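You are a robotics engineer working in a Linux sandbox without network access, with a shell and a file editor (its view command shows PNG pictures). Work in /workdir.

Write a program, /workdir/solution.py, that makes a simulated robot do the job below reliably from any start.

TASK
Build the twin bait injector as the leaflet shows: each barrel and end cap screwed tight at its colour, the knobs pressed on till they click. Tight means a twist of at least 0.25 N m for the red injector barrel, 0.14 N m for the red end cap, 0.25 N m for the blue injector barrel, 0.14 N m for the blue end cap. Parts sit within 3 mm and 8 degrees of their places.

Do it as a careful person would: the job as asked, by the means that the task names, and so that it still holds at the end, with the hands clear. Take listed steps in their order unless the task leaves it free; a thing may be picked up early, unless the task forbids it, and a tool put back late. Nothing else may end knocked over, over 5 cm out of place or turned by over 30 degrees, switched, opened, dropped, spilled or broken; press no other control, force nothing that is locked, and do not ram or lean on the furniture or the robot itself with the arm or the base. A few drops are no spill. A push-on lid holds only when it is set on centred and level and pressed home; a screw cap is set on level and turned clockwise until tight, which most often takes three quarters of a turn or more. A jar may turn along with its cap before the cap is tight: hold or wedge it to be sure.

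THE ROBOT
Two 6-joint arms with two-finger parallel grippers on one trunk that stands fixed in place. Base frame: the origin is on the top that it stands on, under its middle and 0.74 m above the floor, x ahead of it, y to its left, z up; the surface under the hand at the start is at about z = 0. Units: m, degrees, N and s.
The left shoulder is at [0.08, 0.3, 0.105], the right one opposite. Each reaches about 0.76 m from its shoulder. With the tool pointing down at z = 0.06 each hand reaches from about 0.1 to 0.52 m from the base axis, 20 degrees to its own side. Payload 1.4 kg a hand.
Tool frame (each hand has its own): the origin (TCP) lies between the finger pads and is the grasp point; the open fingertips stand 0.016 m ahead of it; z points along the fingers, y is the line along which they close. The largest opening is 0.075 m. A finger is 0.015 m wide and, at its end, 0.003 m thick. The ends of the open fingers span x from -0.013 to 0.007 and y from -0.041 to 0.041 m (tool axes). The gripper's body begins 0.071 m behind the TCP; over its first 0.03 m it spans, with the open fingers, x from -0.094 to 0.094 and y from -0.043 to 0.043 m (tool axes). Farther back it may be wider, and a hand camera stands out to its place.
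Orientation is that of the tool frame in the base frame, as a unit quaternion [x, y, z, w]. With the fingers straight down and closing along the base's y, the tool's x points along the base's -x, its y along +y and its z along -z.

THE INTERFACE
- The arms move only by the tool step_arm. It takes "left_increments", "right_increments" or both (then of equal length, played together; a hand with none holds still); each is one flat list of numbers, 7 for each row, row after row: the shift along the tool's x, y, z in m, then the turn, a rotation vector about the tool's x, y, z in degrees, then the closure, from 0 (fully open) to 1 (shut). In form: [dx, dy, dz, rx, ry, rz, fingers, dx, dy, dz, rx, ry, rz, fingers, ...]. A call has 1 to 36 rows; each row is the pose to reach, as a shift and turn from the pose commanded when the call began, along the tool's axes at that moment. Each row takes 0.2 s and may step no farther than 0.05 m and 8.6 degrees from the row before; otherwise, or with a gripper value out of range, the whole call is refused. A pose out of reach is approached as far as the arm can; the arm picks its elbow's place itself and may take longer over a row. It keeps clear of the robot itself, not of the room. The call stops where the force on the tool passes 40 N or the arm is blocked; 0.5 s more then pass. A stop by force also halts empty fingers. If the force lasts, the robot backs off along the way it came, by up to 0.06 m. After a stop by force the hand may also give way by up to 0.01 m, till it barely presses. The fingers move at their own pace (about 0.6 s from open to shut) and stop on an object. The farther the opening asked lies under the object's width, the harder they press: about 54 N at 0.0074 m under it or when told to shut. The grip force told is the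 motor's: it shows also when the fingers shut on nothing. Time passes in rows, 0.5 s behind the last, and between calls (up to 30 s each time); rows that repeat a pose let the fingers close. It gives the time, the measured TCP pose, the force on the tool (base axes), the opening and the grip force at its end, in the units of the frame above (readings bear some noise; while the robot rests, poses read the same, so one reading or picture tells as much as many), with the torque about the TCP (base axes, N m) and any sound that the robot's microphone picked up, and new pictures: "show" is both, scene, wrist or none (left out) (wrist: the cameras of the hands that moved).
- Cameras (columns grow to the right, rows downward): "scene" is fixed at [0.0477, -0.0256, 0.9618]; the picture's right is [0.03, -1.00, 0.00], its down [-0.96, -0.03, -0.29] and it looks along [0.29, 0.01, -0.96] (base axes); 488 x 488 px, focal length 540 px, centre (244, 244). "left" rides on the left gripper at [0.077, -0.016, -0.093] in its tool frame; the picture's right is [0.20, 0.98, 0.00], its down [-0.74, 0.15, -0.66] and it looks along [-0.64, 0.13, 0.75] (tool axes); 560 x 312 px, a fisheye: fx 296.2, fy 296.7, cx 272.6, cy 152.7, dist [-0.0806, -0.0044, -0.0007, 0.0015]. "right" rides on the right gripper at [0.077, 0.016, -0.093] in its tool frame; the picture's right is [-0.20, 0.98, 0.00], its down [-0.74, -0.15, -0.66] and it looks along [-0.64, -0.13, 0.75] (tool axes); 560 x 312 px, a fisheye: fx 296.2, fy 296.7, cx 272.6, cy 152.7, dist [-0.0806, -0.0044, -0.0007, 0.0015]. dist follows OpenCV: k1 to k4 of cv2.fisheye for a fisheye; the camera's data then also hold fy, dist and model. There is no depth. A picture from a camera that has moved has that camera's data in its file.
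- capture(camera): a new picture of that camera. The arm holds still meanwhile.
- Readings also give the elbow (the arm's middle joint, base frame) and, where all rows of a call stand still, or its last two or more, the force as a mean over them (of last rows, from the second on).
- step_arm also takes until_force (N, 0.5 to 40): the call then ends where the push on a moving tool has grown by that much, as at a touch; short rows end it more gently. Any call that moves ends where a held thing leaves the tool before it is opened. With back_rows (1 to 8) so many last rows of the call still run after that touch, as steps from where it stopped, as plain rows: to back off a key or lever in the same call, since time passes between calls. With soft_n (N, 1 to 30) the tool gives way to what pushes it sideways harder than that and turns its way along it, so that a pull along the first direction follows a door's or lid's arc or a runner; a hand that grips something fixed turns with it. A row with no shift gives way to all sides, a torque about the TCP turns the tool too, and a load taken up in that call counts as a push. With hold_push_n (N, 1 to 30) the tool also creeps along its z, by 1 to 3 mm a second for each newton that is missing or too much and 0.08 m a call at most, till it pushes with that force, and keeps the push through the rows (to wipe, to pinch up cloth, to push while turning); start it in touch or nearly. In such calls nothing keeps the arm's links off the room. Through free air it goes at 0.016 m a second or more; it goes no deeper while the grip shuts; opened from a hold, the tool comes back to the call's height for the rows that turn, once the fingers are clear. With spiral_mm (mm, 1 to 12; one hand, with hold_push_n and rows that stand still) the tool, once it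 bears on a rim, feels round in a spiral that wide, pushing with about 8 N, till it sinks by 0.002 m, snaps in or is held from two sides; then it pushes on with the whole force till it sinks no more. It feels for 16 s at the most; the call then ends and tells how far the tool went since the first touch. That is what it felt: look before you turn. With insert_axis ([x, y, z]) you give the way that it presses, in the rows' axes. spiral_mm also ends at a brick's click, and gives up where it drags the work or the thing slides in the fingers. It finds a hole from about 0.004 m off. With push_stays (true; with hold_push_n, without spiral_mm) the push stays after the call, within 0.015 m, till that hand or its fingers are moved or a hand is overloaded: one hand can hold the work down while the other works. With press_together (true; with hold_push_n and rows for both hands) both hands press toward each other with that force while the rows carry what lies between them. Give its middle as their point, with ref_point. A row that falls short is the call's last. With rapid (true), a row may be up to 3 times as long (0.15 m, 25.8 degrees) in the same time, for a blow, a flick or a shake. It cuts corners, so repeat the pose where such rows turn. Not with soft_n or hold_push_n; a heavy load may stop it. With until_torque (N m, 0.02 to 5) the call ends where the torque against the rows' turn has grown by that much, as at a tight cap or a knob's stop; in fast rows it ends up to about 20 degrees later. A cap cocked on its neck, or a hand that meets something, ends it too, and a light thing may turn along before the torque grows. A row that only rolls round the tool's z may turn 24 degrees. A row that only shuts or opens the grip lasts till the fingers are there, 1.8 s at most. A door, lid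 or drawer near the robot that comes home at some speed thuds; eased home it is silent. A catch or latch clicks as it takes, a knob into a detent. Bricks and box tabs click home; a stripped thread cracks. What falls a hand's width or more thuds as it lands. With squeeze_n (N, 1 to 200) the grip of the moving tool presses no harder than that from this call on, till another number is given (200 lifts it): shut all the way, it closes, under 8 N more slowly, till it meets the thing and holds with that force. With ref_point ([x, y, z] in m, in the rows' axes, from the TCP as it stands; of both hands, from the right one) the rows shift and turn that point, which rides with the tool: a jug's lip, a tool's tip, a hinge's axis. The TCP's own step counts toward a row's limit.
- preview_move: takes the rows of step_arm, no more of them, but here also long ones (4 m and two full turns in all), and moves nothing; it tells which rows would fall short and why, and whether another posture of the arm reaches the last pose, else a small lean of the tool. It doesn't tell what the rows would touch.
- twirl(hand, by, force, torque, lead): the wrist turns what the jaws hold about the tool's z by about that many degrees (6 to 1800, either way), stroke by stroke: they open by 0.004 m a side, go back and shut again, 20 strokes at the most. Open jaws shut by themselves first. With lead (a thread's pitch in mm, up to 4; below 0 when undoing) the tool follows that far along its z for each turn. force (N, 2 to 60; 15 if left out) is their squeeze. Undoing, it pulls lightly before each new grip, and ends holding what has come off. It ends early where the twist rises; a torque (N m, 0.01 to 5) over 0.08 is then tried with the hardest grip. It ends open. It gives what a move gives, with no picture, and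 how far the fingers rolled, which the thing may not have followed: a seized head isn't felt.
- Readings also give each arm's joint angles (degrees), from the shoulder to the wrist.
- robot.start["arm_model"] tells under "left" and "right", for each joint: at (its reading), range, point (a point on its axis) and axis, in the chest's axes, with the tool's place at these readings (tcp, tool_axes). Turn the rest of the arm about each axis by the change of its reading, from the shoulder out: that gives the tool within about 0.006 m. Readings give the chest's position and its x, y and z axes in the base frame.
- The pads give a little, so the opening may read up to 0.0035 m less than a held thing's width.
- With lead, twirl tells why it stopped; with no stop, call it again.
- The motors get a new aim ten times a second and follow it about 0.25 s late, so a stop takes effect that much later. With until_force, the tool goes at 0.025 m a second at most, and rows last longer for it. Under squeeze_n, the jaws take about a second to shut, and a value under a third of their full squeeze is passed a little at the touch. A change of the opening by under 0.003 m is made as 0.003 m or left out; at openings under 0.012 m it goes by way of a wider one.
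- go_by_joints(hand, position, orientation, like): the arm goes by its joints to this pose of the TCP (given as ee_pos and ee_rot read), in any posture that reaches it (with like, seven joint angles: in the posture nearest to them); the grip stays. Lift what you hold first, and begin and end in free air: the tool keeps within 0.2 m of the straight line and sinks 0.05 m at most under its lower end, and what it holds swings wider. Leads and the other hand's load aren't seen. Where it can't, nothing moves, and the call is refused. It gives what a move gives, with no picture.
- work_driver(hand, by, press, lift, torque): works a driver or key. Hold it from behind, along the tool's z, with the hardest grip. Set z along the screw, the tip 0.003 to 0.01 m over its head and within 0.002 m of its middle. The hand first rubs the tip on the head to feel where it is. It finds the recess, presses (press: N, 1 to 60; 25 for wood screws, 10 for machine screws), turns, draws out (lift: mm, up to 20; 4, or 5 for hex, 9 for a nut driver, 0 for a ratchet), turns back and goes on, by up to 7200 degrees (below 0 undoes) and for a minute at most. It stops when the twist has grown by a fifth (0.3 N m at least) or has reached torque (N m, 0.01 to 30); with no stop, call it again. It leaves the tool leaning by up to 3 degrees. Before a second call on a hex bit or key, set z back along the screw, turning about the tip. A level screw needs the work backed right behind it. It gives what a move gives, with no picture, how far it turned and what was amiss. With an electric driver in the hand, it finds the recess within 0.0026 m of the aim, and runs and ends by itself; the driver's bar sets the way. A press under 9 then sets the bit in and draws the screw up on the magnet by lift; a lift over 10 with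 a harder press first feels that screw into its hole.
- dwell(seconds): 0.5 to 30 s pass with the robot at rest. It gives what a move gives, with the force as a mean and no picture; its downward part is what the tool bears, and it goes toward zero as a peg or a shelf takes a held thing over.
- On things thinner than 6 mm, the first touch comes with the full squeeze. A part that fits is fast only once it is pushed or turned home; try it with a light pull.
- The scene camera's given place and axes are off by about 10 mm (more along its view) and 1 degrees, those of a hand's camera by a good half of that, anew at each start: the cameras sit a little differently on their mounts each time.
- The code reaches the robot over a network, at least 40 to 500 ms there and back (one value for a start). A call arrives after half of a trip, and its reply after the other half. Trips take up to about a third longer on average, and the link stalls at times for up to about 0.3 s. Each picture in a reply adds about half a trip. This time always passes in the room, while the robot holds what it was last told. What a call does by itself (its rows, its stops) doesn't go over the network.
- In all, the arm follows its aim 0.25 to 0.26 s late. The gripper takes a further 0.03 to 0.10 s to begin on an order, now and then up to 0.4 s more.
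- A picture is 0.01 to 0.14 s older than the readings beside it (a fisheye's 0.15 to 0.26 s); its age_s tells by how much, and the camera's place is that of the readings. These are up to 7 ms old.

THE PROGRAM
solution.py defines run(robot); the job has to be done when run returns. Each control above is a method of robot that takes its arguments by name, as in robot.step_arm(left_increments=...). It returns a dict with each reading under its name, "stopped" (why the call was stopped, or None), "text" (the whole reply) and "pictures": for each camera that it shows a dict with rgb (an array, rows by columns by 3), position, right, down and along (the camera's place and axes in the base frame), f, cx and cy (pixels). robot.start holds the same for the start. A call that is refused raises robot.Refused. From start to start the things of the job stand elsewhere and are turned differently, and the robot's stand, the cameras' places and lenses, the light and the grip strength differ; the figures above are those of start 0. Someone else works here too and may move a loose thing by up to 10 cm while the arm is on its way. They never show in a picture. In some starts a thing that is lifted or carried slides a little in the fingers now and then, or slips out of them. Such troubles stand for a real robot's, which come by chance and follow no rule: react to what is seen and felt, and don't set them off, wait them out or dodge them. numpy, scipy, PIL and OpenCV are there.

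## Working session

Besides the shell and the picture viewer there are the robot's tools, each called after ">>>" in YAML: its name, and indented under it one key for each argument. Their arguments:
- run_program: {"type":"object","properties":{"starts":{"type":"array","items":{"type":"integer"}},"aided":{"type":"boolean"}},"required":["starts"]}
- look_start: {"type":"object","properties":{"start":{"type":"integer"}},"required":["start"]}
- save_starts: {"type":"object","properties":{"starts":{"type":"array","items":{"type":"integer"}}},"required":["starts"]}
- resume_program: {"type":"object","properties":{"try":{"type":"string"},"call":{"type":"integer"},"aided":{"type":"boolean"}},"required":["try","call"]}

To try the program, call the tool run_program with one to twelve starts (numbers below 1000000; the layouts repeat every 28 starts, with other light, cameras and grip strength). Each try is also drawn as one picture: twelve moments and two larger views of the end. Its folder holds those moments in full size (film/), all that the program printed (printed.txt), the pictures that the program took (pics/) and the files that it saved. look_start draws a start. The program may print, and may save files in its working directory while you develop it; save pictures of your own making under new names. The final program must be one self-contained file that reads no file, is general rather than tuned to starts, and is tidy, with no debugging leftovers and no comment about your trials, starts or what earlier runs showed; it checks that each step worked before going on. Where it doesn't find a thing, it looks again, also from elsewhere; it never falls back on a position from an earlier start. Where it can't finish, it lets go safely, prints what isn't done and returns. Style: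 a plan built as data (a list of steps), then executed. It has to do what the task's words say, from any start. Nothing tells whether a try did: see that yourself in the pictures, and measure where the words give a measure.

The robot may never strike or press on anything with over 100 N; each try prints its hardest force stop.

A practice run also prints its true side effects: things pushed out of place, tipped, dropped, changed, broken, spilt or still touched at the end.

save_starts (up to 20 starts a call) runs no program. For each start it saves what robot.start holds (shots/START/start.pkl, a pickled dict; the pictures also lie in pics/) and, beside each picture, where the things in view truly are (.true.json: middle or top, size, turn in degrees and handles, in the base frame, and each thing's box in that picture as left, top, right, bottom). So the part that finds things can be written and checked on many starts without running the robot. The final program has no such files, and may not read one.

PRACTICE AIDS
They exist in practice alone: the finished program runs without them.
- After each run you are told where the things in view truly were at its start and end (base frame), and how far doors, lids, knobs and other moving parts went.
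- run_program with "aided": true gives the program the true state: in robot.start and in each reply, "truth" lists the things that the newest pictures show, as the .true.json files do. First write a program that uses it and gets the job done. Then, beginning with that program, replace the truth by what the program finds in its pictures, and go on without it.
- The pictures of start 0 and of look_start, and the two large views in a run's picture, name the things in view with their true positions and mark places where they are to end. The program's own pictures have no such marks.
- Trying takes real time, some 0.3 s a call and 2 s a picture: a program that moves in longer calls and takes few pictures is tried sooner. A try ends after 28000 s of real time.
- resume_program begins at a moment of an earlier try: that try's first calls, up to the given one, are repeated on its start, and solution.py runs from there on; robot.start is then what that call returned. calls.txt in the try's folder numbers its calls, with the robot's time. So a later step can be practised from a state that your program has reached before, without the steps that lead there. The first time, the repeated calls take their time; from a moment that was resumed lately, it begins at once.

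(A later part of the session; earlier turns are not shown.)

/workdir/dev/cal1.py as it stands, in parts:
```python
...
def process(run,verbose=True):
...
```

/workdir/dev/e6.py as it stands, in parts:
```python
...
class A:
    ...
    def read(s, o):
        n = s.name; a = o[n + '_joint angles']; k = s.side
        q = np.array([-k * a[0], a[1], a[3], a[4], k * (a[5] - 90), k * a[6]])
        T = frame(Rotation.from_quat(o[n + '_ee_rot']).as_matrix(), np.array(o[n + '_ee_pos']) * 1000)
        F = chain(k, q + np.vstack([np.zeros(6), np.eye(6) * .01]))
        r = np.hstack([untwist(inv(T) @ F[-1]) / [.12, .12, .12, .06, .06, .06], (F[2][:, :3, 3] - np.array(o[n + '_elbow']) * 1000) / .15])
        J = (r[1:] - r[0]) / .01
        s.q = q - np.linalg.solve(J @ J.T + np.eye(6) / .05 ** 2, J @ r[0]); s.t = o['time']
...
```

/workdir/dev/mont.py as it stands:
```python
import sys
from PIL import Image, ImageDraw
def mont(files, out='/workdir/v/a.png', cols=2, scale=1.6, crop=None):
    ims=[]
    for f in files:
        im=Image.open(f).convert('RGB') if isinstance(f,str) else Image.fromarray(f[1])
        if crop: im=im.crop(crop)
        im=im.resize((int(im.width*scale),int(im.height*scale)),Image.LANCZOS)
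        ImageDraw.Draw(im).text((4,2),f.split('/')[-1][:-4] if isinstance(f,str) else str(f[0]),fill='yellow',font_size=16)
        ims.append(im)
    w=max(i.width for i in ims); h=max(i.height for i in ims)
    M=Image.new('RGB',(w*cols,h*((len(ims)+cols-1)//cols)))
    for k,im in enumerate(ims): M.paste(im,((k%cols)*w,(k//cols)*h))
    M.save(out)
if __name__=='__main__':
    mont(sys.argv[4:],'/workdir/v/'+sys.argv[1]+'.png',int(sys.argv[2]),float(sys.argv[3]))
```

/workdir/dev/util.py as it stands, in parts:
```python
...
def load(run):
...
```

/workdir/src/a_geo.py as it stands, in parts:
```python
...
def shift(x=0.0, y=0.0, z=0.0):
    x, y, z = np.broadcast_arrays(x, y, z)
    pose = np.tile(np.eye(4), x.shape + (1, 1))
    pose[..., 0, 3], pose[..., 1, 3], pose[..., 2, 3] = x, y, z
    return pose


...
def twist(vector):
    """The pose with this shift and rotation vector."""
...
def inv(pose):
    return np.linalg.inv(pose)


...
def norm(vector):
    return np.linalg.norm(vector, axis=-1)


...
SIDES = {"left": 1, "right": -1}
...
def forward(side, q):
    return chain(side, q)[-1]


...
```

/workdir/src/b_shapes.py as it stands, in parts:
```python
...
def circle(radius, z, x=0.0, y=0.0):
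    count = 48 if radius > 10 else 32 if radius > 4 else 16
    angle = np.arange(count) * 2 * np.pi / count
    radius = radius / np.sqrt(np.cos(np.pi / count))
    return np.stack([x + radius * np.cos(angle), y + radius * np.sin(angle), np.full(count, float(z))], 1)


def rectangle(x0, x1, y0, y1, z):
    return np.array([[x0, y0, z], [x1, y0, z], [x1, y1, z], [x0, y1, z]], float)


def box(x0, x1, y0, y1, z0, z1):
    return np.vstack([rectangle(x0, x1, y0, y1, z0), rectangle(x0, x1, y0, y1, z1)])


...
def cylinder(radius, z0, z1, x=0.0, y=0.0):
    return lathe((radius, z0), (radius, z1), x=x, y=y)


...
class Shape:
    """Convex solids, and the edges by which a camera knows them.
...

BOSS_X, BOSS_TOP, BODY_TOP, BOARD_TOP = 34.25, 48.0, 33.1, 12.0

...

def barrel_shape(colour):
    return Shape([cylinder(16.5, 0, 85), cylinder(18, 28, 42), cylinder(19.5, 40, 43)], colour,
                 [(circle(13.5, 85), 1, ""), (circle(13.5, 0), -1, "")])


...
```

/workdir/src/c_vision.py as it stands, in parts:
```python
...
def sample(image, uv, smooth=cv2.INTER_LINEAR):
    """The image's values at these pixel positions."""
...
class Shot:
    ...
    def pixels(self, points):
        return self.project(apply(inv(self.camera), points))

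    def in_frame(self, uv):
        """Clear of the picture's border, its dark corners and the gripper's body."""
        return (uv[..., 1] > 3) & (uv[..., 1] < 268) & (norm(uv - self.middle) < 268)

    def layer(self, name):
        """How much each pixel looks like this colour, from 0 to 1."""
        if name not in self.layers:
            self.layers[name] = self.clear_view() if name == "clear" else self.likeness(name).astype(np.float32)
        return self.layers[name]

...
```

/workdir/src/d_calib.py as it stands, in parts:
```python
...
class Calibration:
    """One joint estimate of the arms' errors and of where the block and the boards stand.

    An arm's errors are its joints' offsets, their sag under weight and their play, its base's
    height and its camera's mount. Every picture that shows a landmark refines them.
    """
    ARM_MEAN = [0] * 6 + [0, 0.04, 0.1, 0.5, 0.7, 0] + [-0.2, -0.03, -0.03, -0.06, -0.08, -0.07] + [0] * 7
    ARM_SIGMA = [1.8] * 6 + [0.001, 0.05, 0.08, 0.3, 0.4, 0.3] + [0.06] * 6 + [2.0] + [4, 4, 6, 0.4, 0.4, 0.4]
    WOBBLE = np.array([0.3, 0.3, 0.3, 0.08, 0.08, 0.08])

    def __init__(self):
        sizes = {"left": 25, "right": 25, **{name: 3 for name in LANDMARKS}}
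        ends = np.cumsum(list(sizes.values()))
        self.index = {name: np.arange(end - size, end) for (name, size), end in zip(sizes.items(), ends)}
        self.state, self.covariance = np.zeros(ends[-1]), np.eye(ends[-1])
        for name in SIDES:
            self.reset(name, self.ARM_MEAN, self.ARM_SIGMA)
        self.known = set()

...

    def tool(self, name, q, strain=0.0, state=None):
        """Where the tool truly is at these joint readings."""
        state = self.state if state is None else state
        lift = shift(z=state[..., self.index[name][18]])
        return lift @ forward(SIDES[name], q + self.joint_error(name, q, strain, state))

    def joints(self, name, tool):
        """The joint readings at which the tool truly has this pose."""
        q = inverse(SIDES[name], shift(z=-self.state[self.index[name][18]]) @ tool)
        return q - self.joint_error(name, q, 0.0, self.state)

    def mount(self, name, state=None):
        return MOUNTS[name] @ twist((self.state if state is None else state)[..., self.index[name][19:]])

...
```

```bash
cd /workdir; cat dev/off.py dev/cal1.py dev/dims.py dev/layouts.py
```

```text
import sys,glob,pickle,time; sys.path.insert(0,'/workdir/dev')
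for _f in sorted(glob.glob('/workdir/src/[a-y]_*.py')): exec(compile(open(_f).read(),_f,'exec'))
from mont import mont
np.set_printoptions(precision=2,suppress=True,linewidth=200)
def overlay(shot,items,s=2,crop=None,others=[]):
    im=cv2.resize(np.clip(shot.rgb,0,255).astype(np.uint8),None,fx=s,fy=s,interpolation=cv2.INTER_CUBIC); U=[]
    fing=[(a,inv(shot.camera)@b) for a,b in fingers_at(shot.tool,shot.opening)+others]
    for k,(shape,pose) in enumerate(items):
        view=inv(shot.camera)@pose; ch,ol=shot.visible_edges(shape,view,fing); uv=shot.project(apply(view,shape.points[ch])); U.append(uv)
        for (u,v),o in zip(uv,ol): cv2.circle(im,(int(((u+.5)*s-.5)*8),int(((v+.5)*s-.5)*8)),7,(255,0,255) if o else (0,255,255),-1,cv2.LINE_AA,3)
    if crop:
        c=(shot.pixels(apply(items[0][1],items[0][0].centre))*s).astype(int); im=np.pad(im,((crop,crop),(crop,crop),(0,0))); c=np.clip(c,0,[560*s,312*s]); im=im[c[1]:c[1]+2*crop,c[0]:c[0]+2*crop]
    return np.ascontiguousarray(im)
exec(open('/workdir/dev/off.py').read())
def process(run,verbose=True):
    D,tr=pickle.load(open(run+'/shots.pkl','rb')); cal=Calibration(); G={}
    for n in SIDES: G[n]=np.median([g for g in [table_cast(d['picture']['rgb']) for d in D if d['name']==n] if g is not None],0)
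    S=[]
    for d in D:
        s=Shot(d['picture'],d['name'],d['aim'],d['opening'],G[d['name']]); s.tag=d['tag']; s.truth=d['truth']; S.append(s)
    for s in S:
        if s.tag=='park': print('fingers',cal.fit_fingers(s),cal.state[cal.index[s.name][19:]],G[s.name])
    sv=[s for s in S if s.tag=='survey']
    for s in sv: s.tool,s.camera=cal.place(s,cal.state)
    t=time.time()
    for n in LANDMARKS:
        r=seek_block(sv) if n=='block' else seek_board(sv,SIDES[n.split()[0]]); print(n,np.array(r)); cal.set_landmark(n,*r[1:],(12,12,5))
    print('seek',time.time()-t); t=time.time()
    sh=cal.update(sv,[]); print([(k[1][0],round(float(v),2)) for k,v in sh.items()],time.time()-t); t=time.time()
    for s in [s for s in S if s.tag in('block','board')]:
        s.shares=cal.update([s],[]); s.noise=untwist(inv(cal.place(s,cal.state)[0])@s.tool)
        if verbose: print(s.name[0],s.tag,{k[1][0]:round(float(v),2) for k,v in s.shares.items()},s.noise)
    print('shares',np.percentile([v for s in S if hasattr(s,'shares') for v in s.shares.values()],[5,20,50]),'wobble',np.std([s.noise for s in S if hasattr(s,'noise')],0))
    print('update',(time.time()-t)/58)
    for n in LANDMARKS: print(n,cal.state[cal.index[n]],np.sqrt(np.diag(cal.covariance))[cal.index[n]])
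    for n in SIDES: print(n,cal.state[cal.index[n]])
    print([(t['centre'],t['yaw']) for s in S[-1:] for t in s.truth if 'block' in t['name'] or 'brace' in t['name'] or 'link' in t['name']])
    return cal,S
if __name__=='__main__':
    cal,S=process('/workdir/runs/012_start'+sys.argv[1],len(sys.argv)>2)
    sv=[s for s in S if s.tag=='survey']
    mont([(i,overlay(s,[(LANDMARKS[n],cal.landmark(n)) for n in LANDMARKS],1)) for i,s in enumerate(sv[:12])],cols=3,scale=1)
# shared-dimension check: per edge group, how far the true edge lies outward (horizontally) and upward
import inspect,textwrap
_s=open('/workdir/src/c_vision.py').read(); _s=_s[_s.index('    def edges('):_s.index('def best_peaks')]
exec(textwrap.dedent(_s).replace('def edges','def edges2').replace('return rows[found], offset[found], len(chosen)','return rows[found], offset[found], chosen[found]'))
def dims(shape,obs,label,sig=(1,1,1,.3,.3,.3),reach=2.5,minn=25):
    """obs: (shot, pose, others); label(points,tangents)->(names, horizontal unit vectors)"""
    names,dirs=label(shape); U=sorted(set(names)); idx=np.array([U.index(n) for n in names]); G=[]
    for s,pose,others in obs:
        V=inv(s.camera); r,o,c=edges2(s,shape,V@pose,reach,[(a,V@b) for a,b in others+fingers_at(s.tool,s.opening)])
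        if len(o)<15: continue
        B=np.zeros((len(o),2*len(U))); i=np.arange(len(o)); B[i,2*idx[c]]=np.sum(r[:,:3]*dirs[c],1); B[i,2*idx[c]+1]=r[:,2]; G.append((r,B,o,idx[c]))
    d=np.zeros(2*len(U)); P=np.diag(1/np.array(sig,float)**2); X=[np.zeros(6) for g in G]
    for sc in (1.5,1,.6,.4,.3,.3):
        H=np.eye(len(d))/2.**2; g=np.zeros(len(d)); K=[]
        for (r,B,o,_),x in zip(G,X):
            w=1/(1+((r@x+B@d-o)/sc)**2)/.4**2/(1+len(o)/40); A=np.linalg.inv((r.T*w)@r+P); C=(r.T*w)@B; e=(r.T*w)@o
            H+=(B.T*w)@B-C.T@A@C; g+=(B.T*w)@o-C.T@A@e; K.append((A,C,e))
        d=np.linalg.solve(H,g); X=[A@(e-C@d) for A,C,e in K]
    sd=np.sqrt(np.diag(np.linalg.inv(H))); res=np.concatenate([r@x+B@d-o for (r,B,o,_),x in zip(G,X)]); k=np.concatenate([g[3] for g in G])
    for j,n in enumerate(U):
        if (k==j).sum()>=minn: print('  %-22s n=%4d out %5.2f(%.2f) up %5.2f(%.2f) mad %.2f in %.2f'%(n,(k==j).sum(),d[2*j],sd[2*j],d[2*j+1],sd[2*j+1],1.48*np.median(abs(res[k==j])),np.mean(abs(res[k==j])<.7)))
def round_label(shape):
    p=shape.points; r=norm(p[:,:2]); flat=abs(shape.tangents[:,2])<.1
    names=[('rim r%.1f z%.1f'%(round(a*2)/2,z)) if f else ('side r%.1f'%(round(a*2)/2) if abs(t)>.99 else 'cone z%d'%(z>shape.centre[2])) for a,z,f,t in zip(r,p[:,2],flat,shape.tangents[:,2])]
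    return names,unit(p*[1,1,0])
def flat_label(shape):
    p=shape.points; t=shape.tangents; o=unit(shape.outward*[1,1,0]); names=[]
    for a,b in zip(p,t):
        names.append('post' if abs(b[2])>.5 else 'y=%.0f z%.1f'%(abs(a[1]),a[2]) if abs(b[0])>.9999 else 'x=%.0f z%.1f'%(abs(a[0]),a[2]) if abs(b[1])>.9999 else 'arc r%.0f z%.1f'%(np.hypot(abs(a[0])-34,a[1]),a[2]))
    return names,o
import json,glob,pickle,numpy as np,cv2
def truth(s):
    L={}
    for f in glob.glob(f'/workdir/shots/{s}/pics/*.true.json'):
        for t in json.load(open(f))['things']: L[(t['name'],tuple(t['centre']))]=t
    return list(L.values())
if __name__=='__main__':
    W,H=400,230;S=330
    M=np.full((H*7,W*4,3),255,np.uint8)
    for s in range(27):
        ox,oy=(s%4)*W,(s//4)*H
        P=lambda x,y:(int(ox+W/2-y*S),int(oy+H-5-x*S))
        def rect(c,sz,yaw,col,th=1):
            a=np.radians(yaw);R=np.array([[np.cos(a),-np.sin(a)],[np.sin(a),np.cos(a)]])
            cv2.polylines(M,[np.array([P(*(np.array(c[:2])+R@[u*sz[0]/2,v*sz[1]/2])) for u,v in((1,1),(1,-1),(-1,-1),(-1,1))])],True,col,th,cv2.LINE_AA)
        cv2.rectangle(M,(ox,oy),(ox+W-1,oy+H-1),(0,0,0)); cv2.putText(M,str(s),(ox+4,oy+16),0,.55,(0,0,0),1)
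        for y in(.3,-.3): cv2.circle(M,P(.06,y),10,(0,0,0),1); cv2.circle(M,P(.06,y),int(.42*S),(220,220,220),1) if 0 else None
        cv2.drawMarker(M,P(.25,0),(0,160,0),0,8)
        d=pickle.load(open(f'/workdir/shots/{s}/start.pkl','rb')); c=d['pictures']['scene']['position']; cv2.drawMarker(M,P(c[0],c[1]),(200,0,200),1,8) if abs(c[1])<.6 and 0<c[0]<.68 else None
        for t in truth(s):
            n=t['name'];c=t['centre']
            if 'block' in n: rect(c,t['size'],t['yaw'],(90,90,90),2)
            elif 'brace' in n or 'link' in n:
                rect(c,t['size'],t['yaw'],(0,0,0)); a=np.radians(t['yaw']); rect(np.array(c[:2])+.092*np.array([-np.sin(a),np.cos(a)]),(.15,.235),t['yaw'],(40,140,200))
            elif 'board' in n: pass
            elif 'size' not in t: cv2.circle(M,P(*c[:2]),18,(200,150,80),1)
            else:
                col=(0,0,230) if 'red' in n else (230,0,0) if 'blue' in n else (0,170,200) if 'insert' in n else (0,110,255) if 'ring' in n else (0,0,0) if 'knob' in n else (150,150,150)
                if 'barrel' in n and t['tilt']>30: rect(c,(.036,.085),t['yaw'],col,2)
                else: cv2.circle(M,P(*c[:2]),int(t['size'][0]/2*S+.5),col,-1 if t['tilt']<10 else 1)
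    cv2.imwrite('/workdir/v/a.png',M)
```

```bash
cd /workdir; cat dev/e5.py dev/e7.py dev/logwrap.py; cat shots/0/pics/*scene*.true.json | head -60; ls start0/pics
```

```text
np.set_printoptions(precision=2, suppress=True, linewidth=200)
FRICTION = np.array([0.3, 0.85, 0.8, 0.7, 0.62, 0.52])
class A:
    def __init__(s, robot, name):
        s.r, s.name, s.side = robot, name, SIDES[name]; s.read(robot.start); s.aim = s.q.copy(); s.bias = np.zeros(6); s.log = []
    def read(s, o):
        n = s.name; a = o[n + '_joint angles']; k = s.side
        q = np.array([-k * a[0], a[1], a[3], a[4], k * (a[5] - 90), k * a[6]])
        T = frame(Rotation.from_quat(o[n + '_ee_rot']).as_matrix(), np.array(o[n + '_ee_pos']) * 1000)
        F = chain(k, q + np.vstack([np.zeros(6), np.eye(6) * .01]))
        r = np.hstack([untwist(inv(T) @ F[-1]) / [.12, .12, .12, .06, .06, .06], (F[2][:, :3, 3] - np.array(o[n + '_elbow']) * 1000) / .15])
        J = (r[1:] - r[0]) / .01
        s.q = q - np.linalg.solve(J @ J.T + np.eye(6) / .05 ** 2, J @ r[0]); s.t = o['time']
    def play(s, aims):
        v = untwist(inv(forward(s.side, s.aim)) @ forward(s.side, np.array(aims))); v[:, :3] /= 1000
        q0, t0, a0 = s.q, s.t, s.aim
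        s.read(s.r.step_arm(**{s.name + '_increments': np.c_[v, np.zeros(len(v))].ravel().tolist()})); s.aim = np.array(aims[-1])
        s.log.append((q0, t0, a0, np.array(aims), s.q, s.t))
    def sync(s, q):
        T = forward(s.side, q)
        s.read(s.r.go_by_joints(hand=s.name, position=(T[:3, 3] / 1000).tolist(), orientation=Rotation.from_matrix(T[:3, :3]).as_quat().tolist())); s.aim = np.array(q, float)
    def go(s, q, n=6):
        s.play([s.aim + (q - s.aim) * (k + 1) / n for k in range(n)] + [q])
def run(robot):
    import pickle
    rng = np.random.default_rng(1); out = {}
    for name in SIDES:
        a = A(robot, name); k = a.side
        a.go(np.array([0, 10, 70, 75, 0, 0.]), 8); a.sync(np.array([-20 * k, 10, 80, 70, 0, 0.]))
        q0 = np.array([-30 * k, 15, 80, 72, 10 * k, 40 * k]); a.go(q0, 12)
        for f in (0, .3, .6, .8, -.3, -.6, -.8, 0):
            a.play([a.q + f * FRICTION] * 2)
            for i in range(2): a.play([a.aim] * 10)
            print(name, f, (a.aim - a.log[-1][0]), (a.q - a.log[-2][0]) / (a.t - a.log[-2][1]) * 10)
        for i in range(30):
            d = rng.choice([-1, 1], 6) * rng.choice([.1, .2, .3, .5, 1, 2, 4]) * rng.uniform(.5, 1.5, 6)
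            goal = a.q + d - .1 * (a.q - q0) * (np.abs(d).max() > 1)
            aim = goal + np.sign(goal - a.q) * FRICTION
            a.play([aim] * 2 + [goal] if np.abs(d).max() < 1 else [a.q + (goal - a.q) * (j + 1) / 4 + np.sign(goal - a.q) * FRICTION for j in range(4)] + [aim, goal])
            print(name, goal - a.log[-1][0], a.q - goal)
        out[name] = a.log
        a.go(np.array([0, 10, 70, 75, 0, 0.]), 12)
    pickle.dump(out, open('fr.pkl', 'wb'))
exec(open('/workdir/dev/e5.py').read().split('def run')[0])
def moveq(a, q, hold=5):
    n = 1
    while True:
        Q = a.aim + (q - a.aim) * np.linspace(0, 1, n + 1)[:, None]; T = forward(a.side, Q); d = untwist(inv(T[:-1]) @ T[1:])
        if norm(d[:, :3]).max() < 40 and norm(d[:, 3:]).max() < 8: break
        n += 1
    a.play(list(Q[1:]) + [q] * hold)
GP = np.array([[x, y, z] for x, z in [(0, 16), (-94, -60), (15, -60), (105, -94), (-90, -200), (0, -200)] for y in (-45, 45)])
def run(robot):
    import pickle
    rng = np.random.default_rng(1); out = []; arms = {n: A(robot, n) for n in SIDES}
    def cap(a, tag):
        o = robot.capture(camera=a.name); out.append(dict(name=a.name, tag=tag, picture=o['pictures'][a.name], aim=a.aim.copy(), opening=75., truth=o['truth']))
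    for a in arms.values():
        q = a.aim.copy(); q[1:4] = [0, 85, 60]; moveq(a, q, 0); a.sync(np.array([20 * a.side, 0, 85, 60, 0, 0.])); moveq(a, a.aim); cap(a, 'park')
    tr = robot.start['truth']; blk = np.array([t for t in tr if 'block' in t['name']][0]['centre']) * 1000
    for a in arms.values():
        k = a.side
        for phi, q2, q3, a5, a6 in [(35, 5, 88, 35, 90), (8, 5, 88, 35, 90), (-20, 5, 88, 35, 90), (-45, 10, 83, 35, 90), (-45, -10, 100, 0, 0), (-15, -10, 100, 0, 0), (15, -10, 100, 0, 0)]:
            moveq(a, np.array([phi * k, q2, q3, 85, -a5 * k, a6 * k])); cap(a, 'survey')
        rod = np.array([t for t in tr if 'rod' in t['name'] and t['centre'][1] * k > 0][0]['centre']) * 1000
        ring = np.array([t for t in tr if 'ring' in t['name'] and t['centre'][1] * k > 0][0]['centre']) * 1000
        V = []
        for c, cnt, tag in [(blk, 8, 'block'), ((rod + ring) / 2 * [1, 1, .5], 14, 'board')]:
            W = []
            while len(W) < cnt:
                R = twist(np.r_[0, 0, 0, rng.normal(0, 30, 2), 0]) @ rz(rng.uniform(-170, 170)) @ DOWN
                ray = (R @ MOUNTS[a.name])[:3, :3] @ unit(np.array([rng.uniform(-.2, .2), rng.uniform(-.3, -.1), 1]))
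                if ray[2] > -.45: continue
                T = shift(*(c + rng.normal(0, 25, 3) * [1, 1, 0] - ray * rng.uniform(150, 260) - (R @ MOUNTS[a.name])[:3, 3])) @ R
                q = inverse(k, T); G = apply(T, GP)
                if joint_room(q) < 4 or G[:, 2].min() < 145 or G[:, 0].max() > 480 or G[:, 0].min() < 130 or (G[:, 1] * k).min() < -200: continue
                W.append((q, tag))
            V += W
        while V:
            q, tag = V.pop(int(np.argmin([np.abs(v[0] - a.aim).max() for v in V])))
            if apply(forward(k, a.aim + (q - a.aim) * np.linspace(0, 1, 12)[:, None]), GP)[..., 2].min() < 143:
                m = (q + a.aim) / 2; m[1:4] = [0, 80, 65]; moveq(a, m, 0)
            moveq(a, q); cap(a, tag)
            if tag == 'block' and k == 1 and not any(o['tag'] == 'lash' for o in out):
                q0 = a.q.copy()
                for f in (0, .7, 0, -.7, 0, 1.5, 0, -.7, -2.5, 0, .7):
                    moveq(a, q0 + f * FRICTION if abs(f) > 1 else a.q + f * FRICTION); cap(a, 'lash')
        m = a.aim.copy(); m[1:4] = [0, 80, 65]; moveq(a, m, 0); moveq(a, np.array([20 * a.side, 0, 85, 60, 0, 0.]))
    pickle.dump((out, tr), open('shots.pkl', 'wb'))
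import pickle as _pickle, time as _time
class _Log:
    """Development only: records every call and reply."""
    def __init__(self, robot):
        self._r = robot; self.start = robot.start; self.Refused = robot.Refused
        self._f = open('log.pkl', 'wb'); self.n = 0
        _pickle.dump(('start', {}, robot.start), self._f); self._f.flush()
    def note(self, tag, data):
        _pickle.dump(('note', {'tag': tag}, data), self._f); self._f.flush()
    def __getattr__(self, name):
        fn = getattr(self._r, name)
        def call(**kw):
            try:
                out = fn(**kw)
            except self.Refused as e:
                _pickle.dump((name, kw, {'refused': str(e)}), self._f); self._f.flush()
                raise
            self.n += 1
            _pickle.dump((name, kw, out), self._f); self._f.flush()
            return out
        return call
{"time_s": 0.0, "things": [{"name": "blending block", "centre": [0.305, 0.053, 0.024], "size": [0.16, 0.1, 0.048], "yaw": -131.0, "tilt": 0, "foot_top_z": [0.0, 0.048], "box": [151, 210, 253, 307]}, {"name": "nozzle insert", "centre": [0.479, 0.18, 0.01], "size": [0.018, 0.018, 0.019], "yaw": 84.0, "tilt": 0, "foot_top_z": [0.0, 0.019], "box": [135, 159, 145, 170]}, {"name": "seal ring", "centre": [0.325, 0.31, 0.023], "size": [0.036, 0.036, 0.004], "yaw": -92.0, "tilt": 0, "foot_top_z": [0.021, 0.025], "box": [48, 229, 68, 248]}, {"name": "plunger rod", "centre": [0.444, 0.229, 0.067], "size": [0.025, 0.025, 0.11], "yaw": -92.0, "tilt": 0, "foot_top_z": [0.012, 0.122], "box": [96, 153, 118, 186]}, {"name": "barrel brace", "centre": [0.266, 0.274, 0.024], "size": [0.112, 0.044, 0.008], "yaw": -92.0, "tilt": 0, "foot_top_z": [0.02, 0.028], "box": [41, 257, 106, 285]}, {"name": "nozzle insert", "centre": [0.373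, -0.343, 0.01], "size": [0.018, 0.018, 0.019], "yaw": -113.0, "tilt": 0, "foot_top_z": [0.0, 0.019], "box": [415, 225, 426, 234]}, {"name": "seal ring", "centre": [0.321, -0.278, 0.023], "size": [0.036, 0.036, 0.004], "yaw": -90.0, "tilt": 0, "foot_top_z": [0.021, 0.025], "box": [377, 244, 398, 264]}, {"name": "plunger rod", "centre": [0.444, -0.202, 0.067], "size": [0.025, 0.025, 0.11], "yaw": -90.0, "tilt": 0, "foot_top_z": [0.012, 0.122], "box": [336, 164, 356, 195]}, {"name": "link bar", "centre": [0.264, -0.24, 0.024], "size": [0.092, 0.02, 0.008], "yaw": -90.0, "tilt": 0, "foot_top_z": [0.02, 0.028], "box": [340, 277, 394, 291]}, {"name": "red injector barrel", "centre": [0.562, 0.199, 0.019], "size": [0.039, 0.039, 0.085], "yaw": -35.0, "tilt": 94, "foot_top_z": [-0.009, 0.048], "box": [113, 103, 154, 144]}, {"name": "red end cap", "centre": [0.373, 0.24, 0.02], "size": [0.042, 0.042, 0.016], "yaw": -90.0, "tilt": 0, "foot_top_z": [0.012, 0.028], "box": [88, 203, 113, 228]}, {"name": "push knob", "centre": [0.405, 0.179, 0.012], "size": [0.024, 0.024, 0.021], "yaw": 174.0, "tilt": 81, "foot_top_z": [-0.005, 0.029], "box": [130, 194, 144, 209]}, {"name": "blue injector barrel", "centre": [0.444, -0.278, 0.055], "size": [0.039, 0.039, 0.085], "yaw": -90.0, "tilt": 0, "foot_top_z": [0.012, 0.097], "box": [375, 165, 406, 200]}, {"name": "blue end cap", "centre": [0.382, -0.278, 0.02], "size": [0.042, 0.042, 0.016], "yaw": -90.0, "tilt": 0, "foot_top_z": [0.012, 0.028], "box": [373, 210, 398, 234]}, {"name": "push knob", "centre": [0.31, -0.14, 0.011], "size": [0.024, 0.024, 0.021], "yaw": -26.0, "tilt": 0, "foot_top_z": [0.0, 0.021], "box": [302, 251, 316, 266]}, {"name": "injector parts board", "centre": [0.358, 0.271, 0.012], "size": [0.15, 0.235, 0.024], "yaw": -92.0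, "tilt": 0, "foot_top_z": [0.0, 0.024], "box": [31, 162, 135, 291]}]}000_left.json
000_left.png
000_right.json
000_right.png
000_scene.json
000_scene.png
```

View /workdir/start0/pics/000_scene.png

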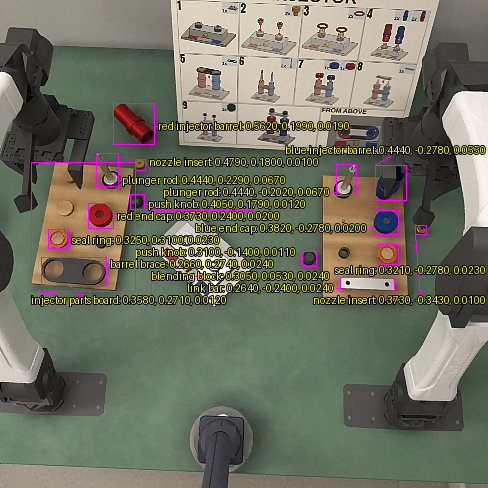

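```bash
cd /workdir; cat dev/mont.py; python3 dev/layouts.py; ls v runs/012_start2 runs/012_start2/pics | head -40
```

```text
import sys
from PIL import Image, ImageDraw
def mont(files, out='/workdir/v/a.png', cols=2, scale=1.6, crop=None):
    ims=[]
    for f in files:
        im=Image.open(f).convert('RGB') if isinstance(f,str) else Image.fromarray(f[1])
        if crop: im=im.crop(crop)
        im=im.resize((int(im.width*scale),int(im.height*scale)),Image.LANCZOS)
        ImageDraw.Draw(im).text((4,2),f.split('/')[-1][:-4] if isinstance(f,str) else str(f[0]),fill='yellow',font_size=16)
        ims.append(im)
    w=max(i.width for i in ims); h=max(i.height for i in ims)
    M=Image.new('RGB',(w*cols,h*((len(ims)+cols-1)//cols)))
    for k,im in enumerate(ims): M.paste(im,((k%cols)*w,(k//cols)*h))
    M.save(out)
if __name__=='__main__':
    mont(sys.argv[4:],'/workdir/v/'+sys.argv[1]+'.png',int(sys.argv[2]),float(sys.argv[3]))
runs/012_start2:
calls.txt
film
film.png
pics
printed.txt
shots.pkl
solution.py

runs/012_start2/pics:
000_left.json
000_left.png
000_right.json
000_right.png
000_scene.json
000_scene.png
004_left.json
004_left.png
009_right.json
009_right.png
012_left.json
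012_left.png
014_left.json
014_left.png
017_left.json
017_left.png
019_left.json
019_left.png
022_left.json
022_left.png
024_left.json
024_left.png
027_left.json
027_left.png
030_left.json
030_left.png
032_left.json
032_left.png
034_left.json
034_left.png
```

View /workdir/v/a.png

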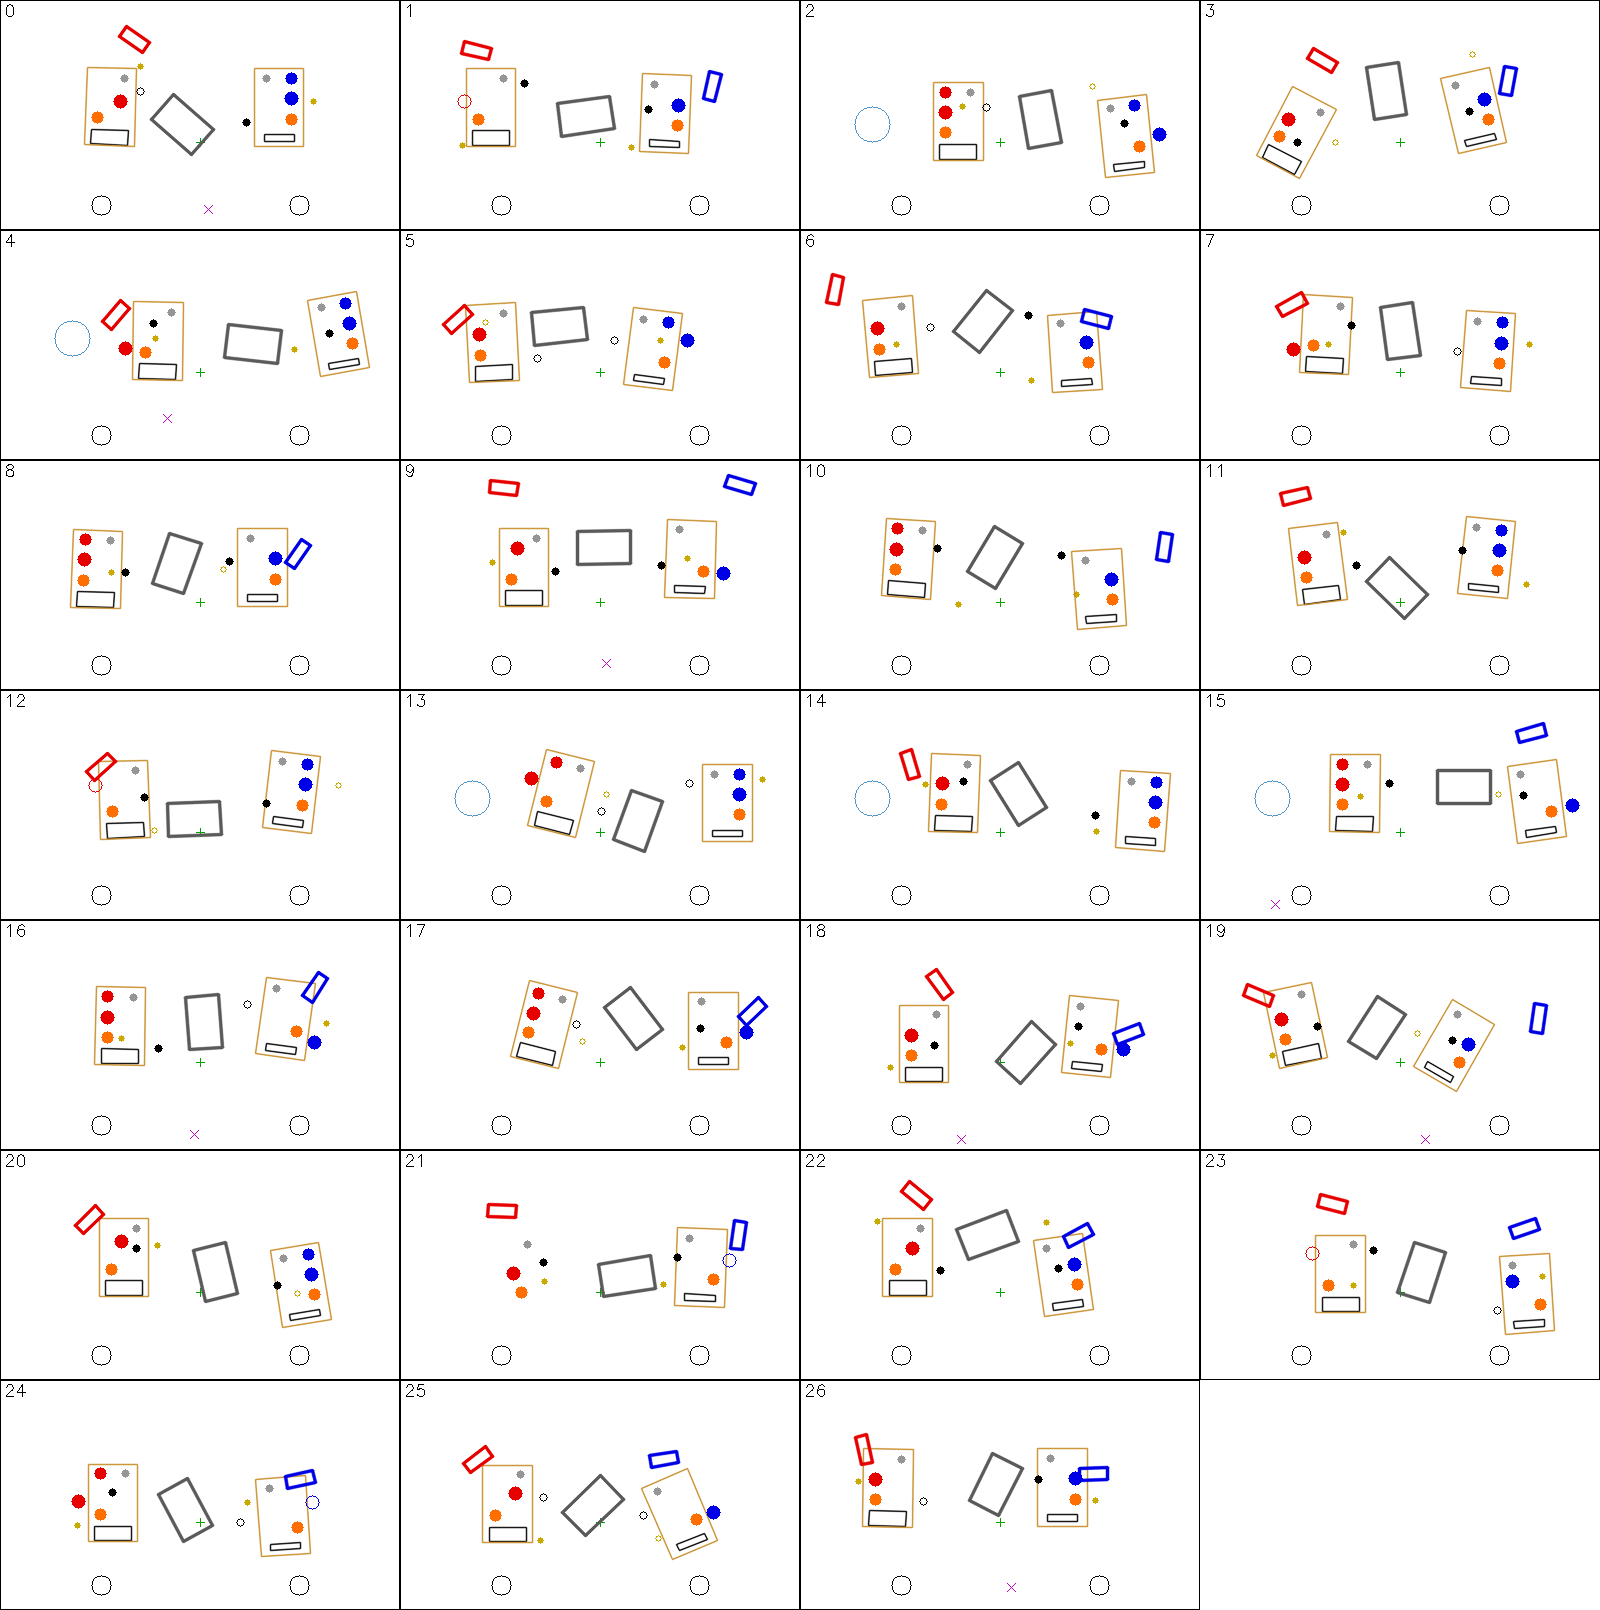

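```bash
cd /workdir; python3 - <<'E'
import re
p='src/b_shapes.py'; s=open(p).read()
a=s.index('BOSS_X, BOSS_TOP'); b=s.index('def barrel_shape')
s=s[:a]+'''BOSS_X, BOSS_TOP, BODY_TOP, BOARD_TOP = 34.25, 48.0, 33.2, 12.0

BLOCK = Shape(
    [box(-80, 80, -49.9, 49.9, 0, 9.6), box(-58.5, 58.5, -24.25, 24.25, 0, BODY_TOP), box(-6, 6, -44, 0, 14, 27),
     cylinder(12, 30, BOSS_TOP, x=-BOSS_X), cylinder(12, 30, BOSS_TOP, x=BOSS_X)],
    "grey",
    [(rectangle(-80, 80, -49.9, 49.9, 9.6), 1, "off table"), (rectangle(-58.5, 58.5, -24.25, 24.25, BODY_TOP), 1, ""),
     (rectangle(-57.8, -27.85, -46.3, -30.4, 10.7), 1, "red patch"),
     (rectangle(27.85, 57.8, -46.3, -30.4, 10.7), 1, "blue patch"),
     (circle(6.15, BOSS_TOP, x=-BOSS_X), 1, ""), (circle(6.15, BOSS_TOP, x=BOSS_X), 1, "")],
    edged=0, spacing=4.0)


def board_shape(side):
    """A parts board with its pegs, sockets and rests."""
    inner, outer = 38 * side, -38 * side
    fittings = [(16, 22, inner, 88), (10, 24, inner, -35), (3, 22, inner, 26),
                (11, 24, outer, 88), (16, 24, outer, 26), (15, 24, outer, -35)]
    return Shape([box(-75, 75, -117.5, 117.5, 0, BOARD_TOP), box(-45, 45, -100, -84, 0, 20)]
                 + [cylinder(radius, 0, top, x, y) for radius, top, x, y in fittings], "off table",
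                 [(rectangle(-75, 75, -117.5, 117.5, BOARD_TOP), 1, "off table")], edged=0, spacing=6.0)


'''+s[b:]
open(p,'w').write(s)
E
for s in 2 5 12; do python3 dev/cal1.py $s 2>&1 | tail -9; done
```

```text
[('l', 0.87), ('l', 0.9), ('l', 0.82), ('b', 0.96), ('l', 1.0), ('l', 0.96), ('l', 0.92), ('l', 0.87), ('b', 0.72), ('r', 1.0), ('b', 0.84), ('r', 0.93), ('b', 0.91), ('l', 0.97), ('b', 1.0), ('l', 0.85), ('b', 0.6), ('r', 0.83), ('b', 0.93), ('r', 0.84), ('b', 0.86), ('r', 0.85)] 0.8104989528656006
shares [0.67 0.8  0.89] wobble [0.28 0.32 0.28 0.07 0.07 0.07]
update 0.029980844464795344
block [ 314.68 -114.81   11.2 ] [0.18 0.2  0.04]
left board [303.09 134.25 271.42] [0.23 0.2  0.04]
right board [ 269.4  -375.23  277.59] [0.24 0.17 0.05]
left [ 1.28 -0.98  0.76  2.85  1.2  -0.38  0.    0.08  0.15  1.4   0.91  0.   -0.2  -0.06 -0.04 -0.05 -0.03 -0.01  1.41 -1.3   2.1   6.01 -0.37  0.28  0.45]
right [ 0.55 -0.83 -0.78  0.08  2.28 -1.02  0.    0.16  0.2   0.95  1.59  0.   -0.16 -0.16 -0.08 -0.05 -0.01 -0.08  0.55  1.06  0.61 -2.15  0.45  0.37  0.08]
[([0.319, -0.122, 0.024], 10.0), ([0.222, 0.126, 0.024], -90.0), ([0.178, -0.392, 0.024], -84.0)]
[('b', 1.0), ('l', 0.88), ('b', 0.9), ('l', 0.86), ('b', 0.98), ('r', 0.75), ('b', 1.0), ('r', 0.55), ('b', 0.82), ('l', 0.93), ('b', 0.88), ('l', 0.91), ('b', 0.75), ('l', 0.93), ('r', 1.0), ('r', 0.94), ('b', 0.98), ('r', 0.93), ('b', 0.91), ('r', 0.97), ('r', 0.92), ('r', 0.91), ('r', 0.87)] 1.5933544635772705
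shares [0.67 0.75 0.88] wobble [0.32 0.28 0.21 0.06 0.07 0.04]
update 0.03360755690212908
block [392.91 133.81 276.92] [0.19 0.25 0.04]
left board [338.78 335.05 273.45] [0.25 0.22 0.05]
right board [ 328.74 -153.79  264.44] [0.24 0.22 0.04]
left [-0.23 -0.08 -0.8   0.03  3.37 -3.21  0.    0.02  0.12  0.62  0.79  0.   -0.13 -0.1  -0.03 -0.03  0.03 -0.07  1.51  2.1  -3.86 -9.65 -0.18  0.28 -0.25]
right [ 1.31  0.1  -0.24 -3.36  0.19  3.57  0.    0.03  0.15  0.15  1.29  0.   -0.12 -0.   -0.   -0.03  0.06 -0.05  6.4  -6.83  3.25 -1.41  0.16  0.18 -0.43]
[([0.39, 0.124, 0.024], -84.0), ([0.248, 0.321, 0.024], -87.0), ([0.229, -0.149, 0.024], -97.0)]
[('l', 0.62), ('b', 1.0), ('l', 0.82), ('b', 1.0), ('l', 0.97), ('b', 0.98), ('b', 0.75), ('l', 0.85), ('b', 0.84), ('l', 0.79), ('l', 0.78), ('r', 0.92), ('b', 0.99), ('r', 0.95), ('b', 0.97), ('r', 0.95), ('b', 0.99), ('l', 0.92), ('b', 0.74), ('r', 0.9), ('b', 0.94), ('r', 0.89), ('r', 0.92)] 0.8657221794128418
shares [0.68 0.75 0.91] wobble [0.18 0.26 0.15 0.05 0.04 0.05]
update 0.028972066681960534
block [287.29  16.68  90.64] [0.18 0.19 0.04]
left board [349.96 227.98 271.32] [0.21 0.21 0.04]
right board [ 364.28 -281.98  261.61] [0.23 0.2  0.04]
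left [-0.89 -0.38 -0.66 -0.05  0.73 -1.65 -0.    0.05  0.08  0.52  0.95 -0.   -0.17 -0.06 -0.03 -0.05 -0.03 -0.05  0.18 -1.33 -4.37 -9.77  0.32  0.25 -0.16]
right [-2.26 -0.07 -1.25  2.79  2.15 -4.06 -0.    0.04  0.12  0.67  0.9  -0.   -0.2  -0.09 -0.03 -0.04 -0.04 -0.03 -2.32 -0.62  2.4   2.42  0.39 -0.6   0.1 ]
[([0.29, 0.018, 0.024], 92.0), ([0.257, 0.226, 0.024], -88.0), ([0.282, -0.266, 0.024], -97.0)]
```

```bash
cd /workdir; python3 - <<'E'
p='src/d_calib.py'; s=open(p).read()
s=s.replace('''their sag under weight and their play, its base's
    height and its camera's mount.''','''their sag under weight and their play, its base's
    place and its camera's mount.''')
s=s.replace("-0.08, -0.07] + [0] * 7","-0.08, -0.07] + [0] * 12")
s=s.replace("[0.06] * 6 + [2.0] + [4, 4, 6, 0.4, 0.4, 0.4]","[0.06] * 6 \\\n        + [3, 3, 3, 0.4, 0.4, 0.1] + [4, 4, 6, 0.4, 0.4, 0.4]")
s=s.replace('"left": 25, "right": 25','"left": 30, "right": 30')
s=s.replace('''        lift = shift(z=state[..., self.index[name][18]])
        return lift @ forward(''','''        return self.base(name, state) @ forward(''')
s=s.replace("shift(z=-self.state[self.index[name][18]]) @ tool","inv(self.base(name, self.state)) @ tool")
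s=s.replace("self.index[name][19:]","self.index[name][24:]")
s=s.replace('''    def tool(self, name''','''    def base(self, name, state):
        shoulder = shift(60, 300 * SIDES[name])
        return shoulder @ twist(state[..., self.index[name][18:24]]) @ inv(shoulder)

    def tool(self, name''')
open(p,'w').write(s)
E
sed -i 's/\[19:\]/[24:]/' dev/cal1.py
for s in 2 5 12; do python3 dev/cal1.py $s 2>&1 | tail -8; done
```

```text
shares [0.71 0.83 0.93] wobble [0.18 0.16 0.17 0.04 0.04 0.04]
update 0.03137927219785493
block [ 313.16 -117.8    10.92] [2.14 2.51 0.36]
left board [303.57 131.47 271.04] [2.23 2.47 0.36]
right board [ 267.56 -378.68  277.43] [3.08 2.35 0.36]
left [ 0.65 -0.05  0.74  2.81  0.93 -0.14 -0.    0.01  0.1   1.01  1.01 -0.   -0.21 -0.08 -0.05 -0.07 -0.04 -0.05  2.24  1.95  1.42  0.2  -0.5   0.   -1.35  2.13  6.03 -0.32  0.32  0.49]
right [ 0.5   0.93 -0.63  0.02  2.54 -1.23 -0.   -0.01  0.1   0.65  1.47 -0.   -0.16 -0.02 -0.04 -0.07 -0.03 -0.07 -1.75 -4.88 -0.64 -0.27 -1.18  0.    0.89  0.35 -2.03  0.38  0.42  0.08]
[([0.319, -0.122, 0.024], 10.0), ([0.222, 0.126, 0.024], -90.0), ([0.178, -0.392, 0.024], -84.0)]
shares [0.78 0.84 0.92] wobble [0.28 0.2  0.15 0.05 0.06 0.04]
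update 0.03176406334186423
block [392.92 130.71 276.81] [2.18 2.83 0.37]
left board [339.06 331.93 273.48] [2.9  2.6  0.37]
right board [ 326.84 -155.61  264.  ] [2.29 2.55 0.37]
left [ 0.06  1.17 -1.3   0.25  3.25 -3.54  0.    0.01  0.13  0.65  1.09  0.   -0.12 -0.09 -0.03 -0.05 -0.02 -0.08  0.9  -4.45 -1.98 -0.27 -1.37 -0.    1.91 -4.08 -9.55 -0.24  0.36 -0.23]
right [ 0.73  0.72 -0.36 -3.07  0.18  3.77  0.    0.02  0.1   0.35  1.51  0.   -0.13 -0.01 -0.02 -0.04  0.04 -0.07 -2.83  1.76  4.24  0.06 -0.73  0.   -6.69  3.16 -1.41  0.11  0.12 -0.4 ]
[([0.39, 0.124, 0.024], -84.0), ([0.248, 0.321, 0.024], -87.0), ([0.229, -0.149, 0.024], -97.0)]
shares [0.69 0.77 0.93] wobble [0.14 0.19 0.14 0.04 0.03 0.03]
update 0.03224685274321457
block [286.13  17.39  90.75] [2.04 2.4  0.36]
left board [348.88 228.79 271.34] [2.5  2.64 0.36]
right board [ 365.26 -281.2   261.94] [2.7  2.7  0.36]
left [-1.04  0.33 -0.64 -0.25  0.68 -1.49 -0.   -0.    0.09  0.43  0.82 -0.   -0.18 -0.05 -0.01 -0.04 -0.04 -0.06 -0.85  2.07  0.66 -0.01 -0.38 -0.   -1.28 -4.5  -9.68  0.29  0.24 -0.17]
right [-1.78  0.66 -0.55  1.93  2.26 -4.23 -0.    0.01  0.12  0.69  1.03 -0.   -0.22 -0.1  -0.04 -0.03 -0.04 -0.07  1.08 -2.38  0.3   0.08 -0.64 -0.01 -0.64  2.38  2.45  0.42 -0.61  0.1 ]
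[([0.29, 0.018, 0.024], 92.0), ([0.257, 0.226, 0.024], -88.0), ([0.282, -0.266, 0.024], -97.0)]
```

```bash
cd /workdir; python3 - <<'E'
p='src/d_calib.py'; s=open(p).read()
a=s.index('    ARM_MEAN ='); b=s.index('    WOBBLE')
s=s[:a]+'''    ARM_MEAN = np.ravel([[0, 0.5, 0, 0, 0, 0], [0, 0.01, 0.1, 0.6, 1.1, 0], [-0.17, -0.06, -0.03, -0.05, -0.03, -0.07],
                         [0, 0, 0, 0, -0.7, 0], [0, 0, 0, 0, 0, 0]])
    ARM_SIGMA = np.ravel([[1.3, 1.3, 1.3, 2.5, 2.5, 2.5], [0.001, 0.03, 0.05, 0.3, 0.4, 0.3], [0.05] * 6,
                          [3, 3, 3, 0.4, 0.5, 0.1], [4, 4, 6, 0.4, 0.4, 0.4]])
'''+s[b:]
open(p,'w').write(s)
E
cat > dev/mk.py <<'E'
exec(open('/workdir/dev/cal1.py').read().split("if __name__")[0])
R=[process('/workdir/runs/012_start%d'%s,False) for s in (2,5,12)]
for cal,S in R:
    for s in S: s.layers={}
pickle.dump(R,open('/tmp/R.pkl','wb'))
E
python3 dev/mk.py | grep wobble
cat > /tmp/a.py <<'E'
exec(open('/workdir/dev/off.py').read())
R=pickle.load(open('/tmp/R.pkl','rb'))
out=[]
for name in sys.argv[1:]:
  L=[]
  for cal,S in R:
    for s in S:
        if s.tag!='board': continue
        for t in s.truth:
            if name in t['name']:
                c=np.array(t['centre'])*1000; d=norm(c-s.camera[:3,3]); uv=s.pixels(c)
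                if s.in_frame(uv) and uv[1]>30 and sample(s.layer('clear'),uv[None])[0]>.5: L.append((d,s,t,uv))
  L.sort(key=lambda a:a[0])
  for d,s,t,uv in L[:12:2]:
    h=int(max(t['size'])*1000*.75*296/d+10); u,v=uv.astype(int)
    im=np.pad(np.clip(s.rgb,0,255).astype(np.uint8),((200,200),(200,200),(0,0)))[v+200-h:v+200+h,u+200-h:u+200+h]
    out.append(('%d %d'%(d,t['tilt']),cv2.resize(im,(260,260),interpolation=cv2.INTER_CUBIC)))
mont(out,cols=6,scale=1)
E
python3 /tmp/a.py 'injector barrel' cap insert knob rod
```

```text
shares [0.72 0.82 0.93] wobble [0.18 0.16 0.17 0.04 0.04 0.04]
shares [0.78 0.83 0.92] wobble [0.28 0.2  0.14 0.05 0.06 0.04]
shares [0.69 0.76 0.93] wobble [0.14 0.18 0.14 0.04 0.03 0.03]
```

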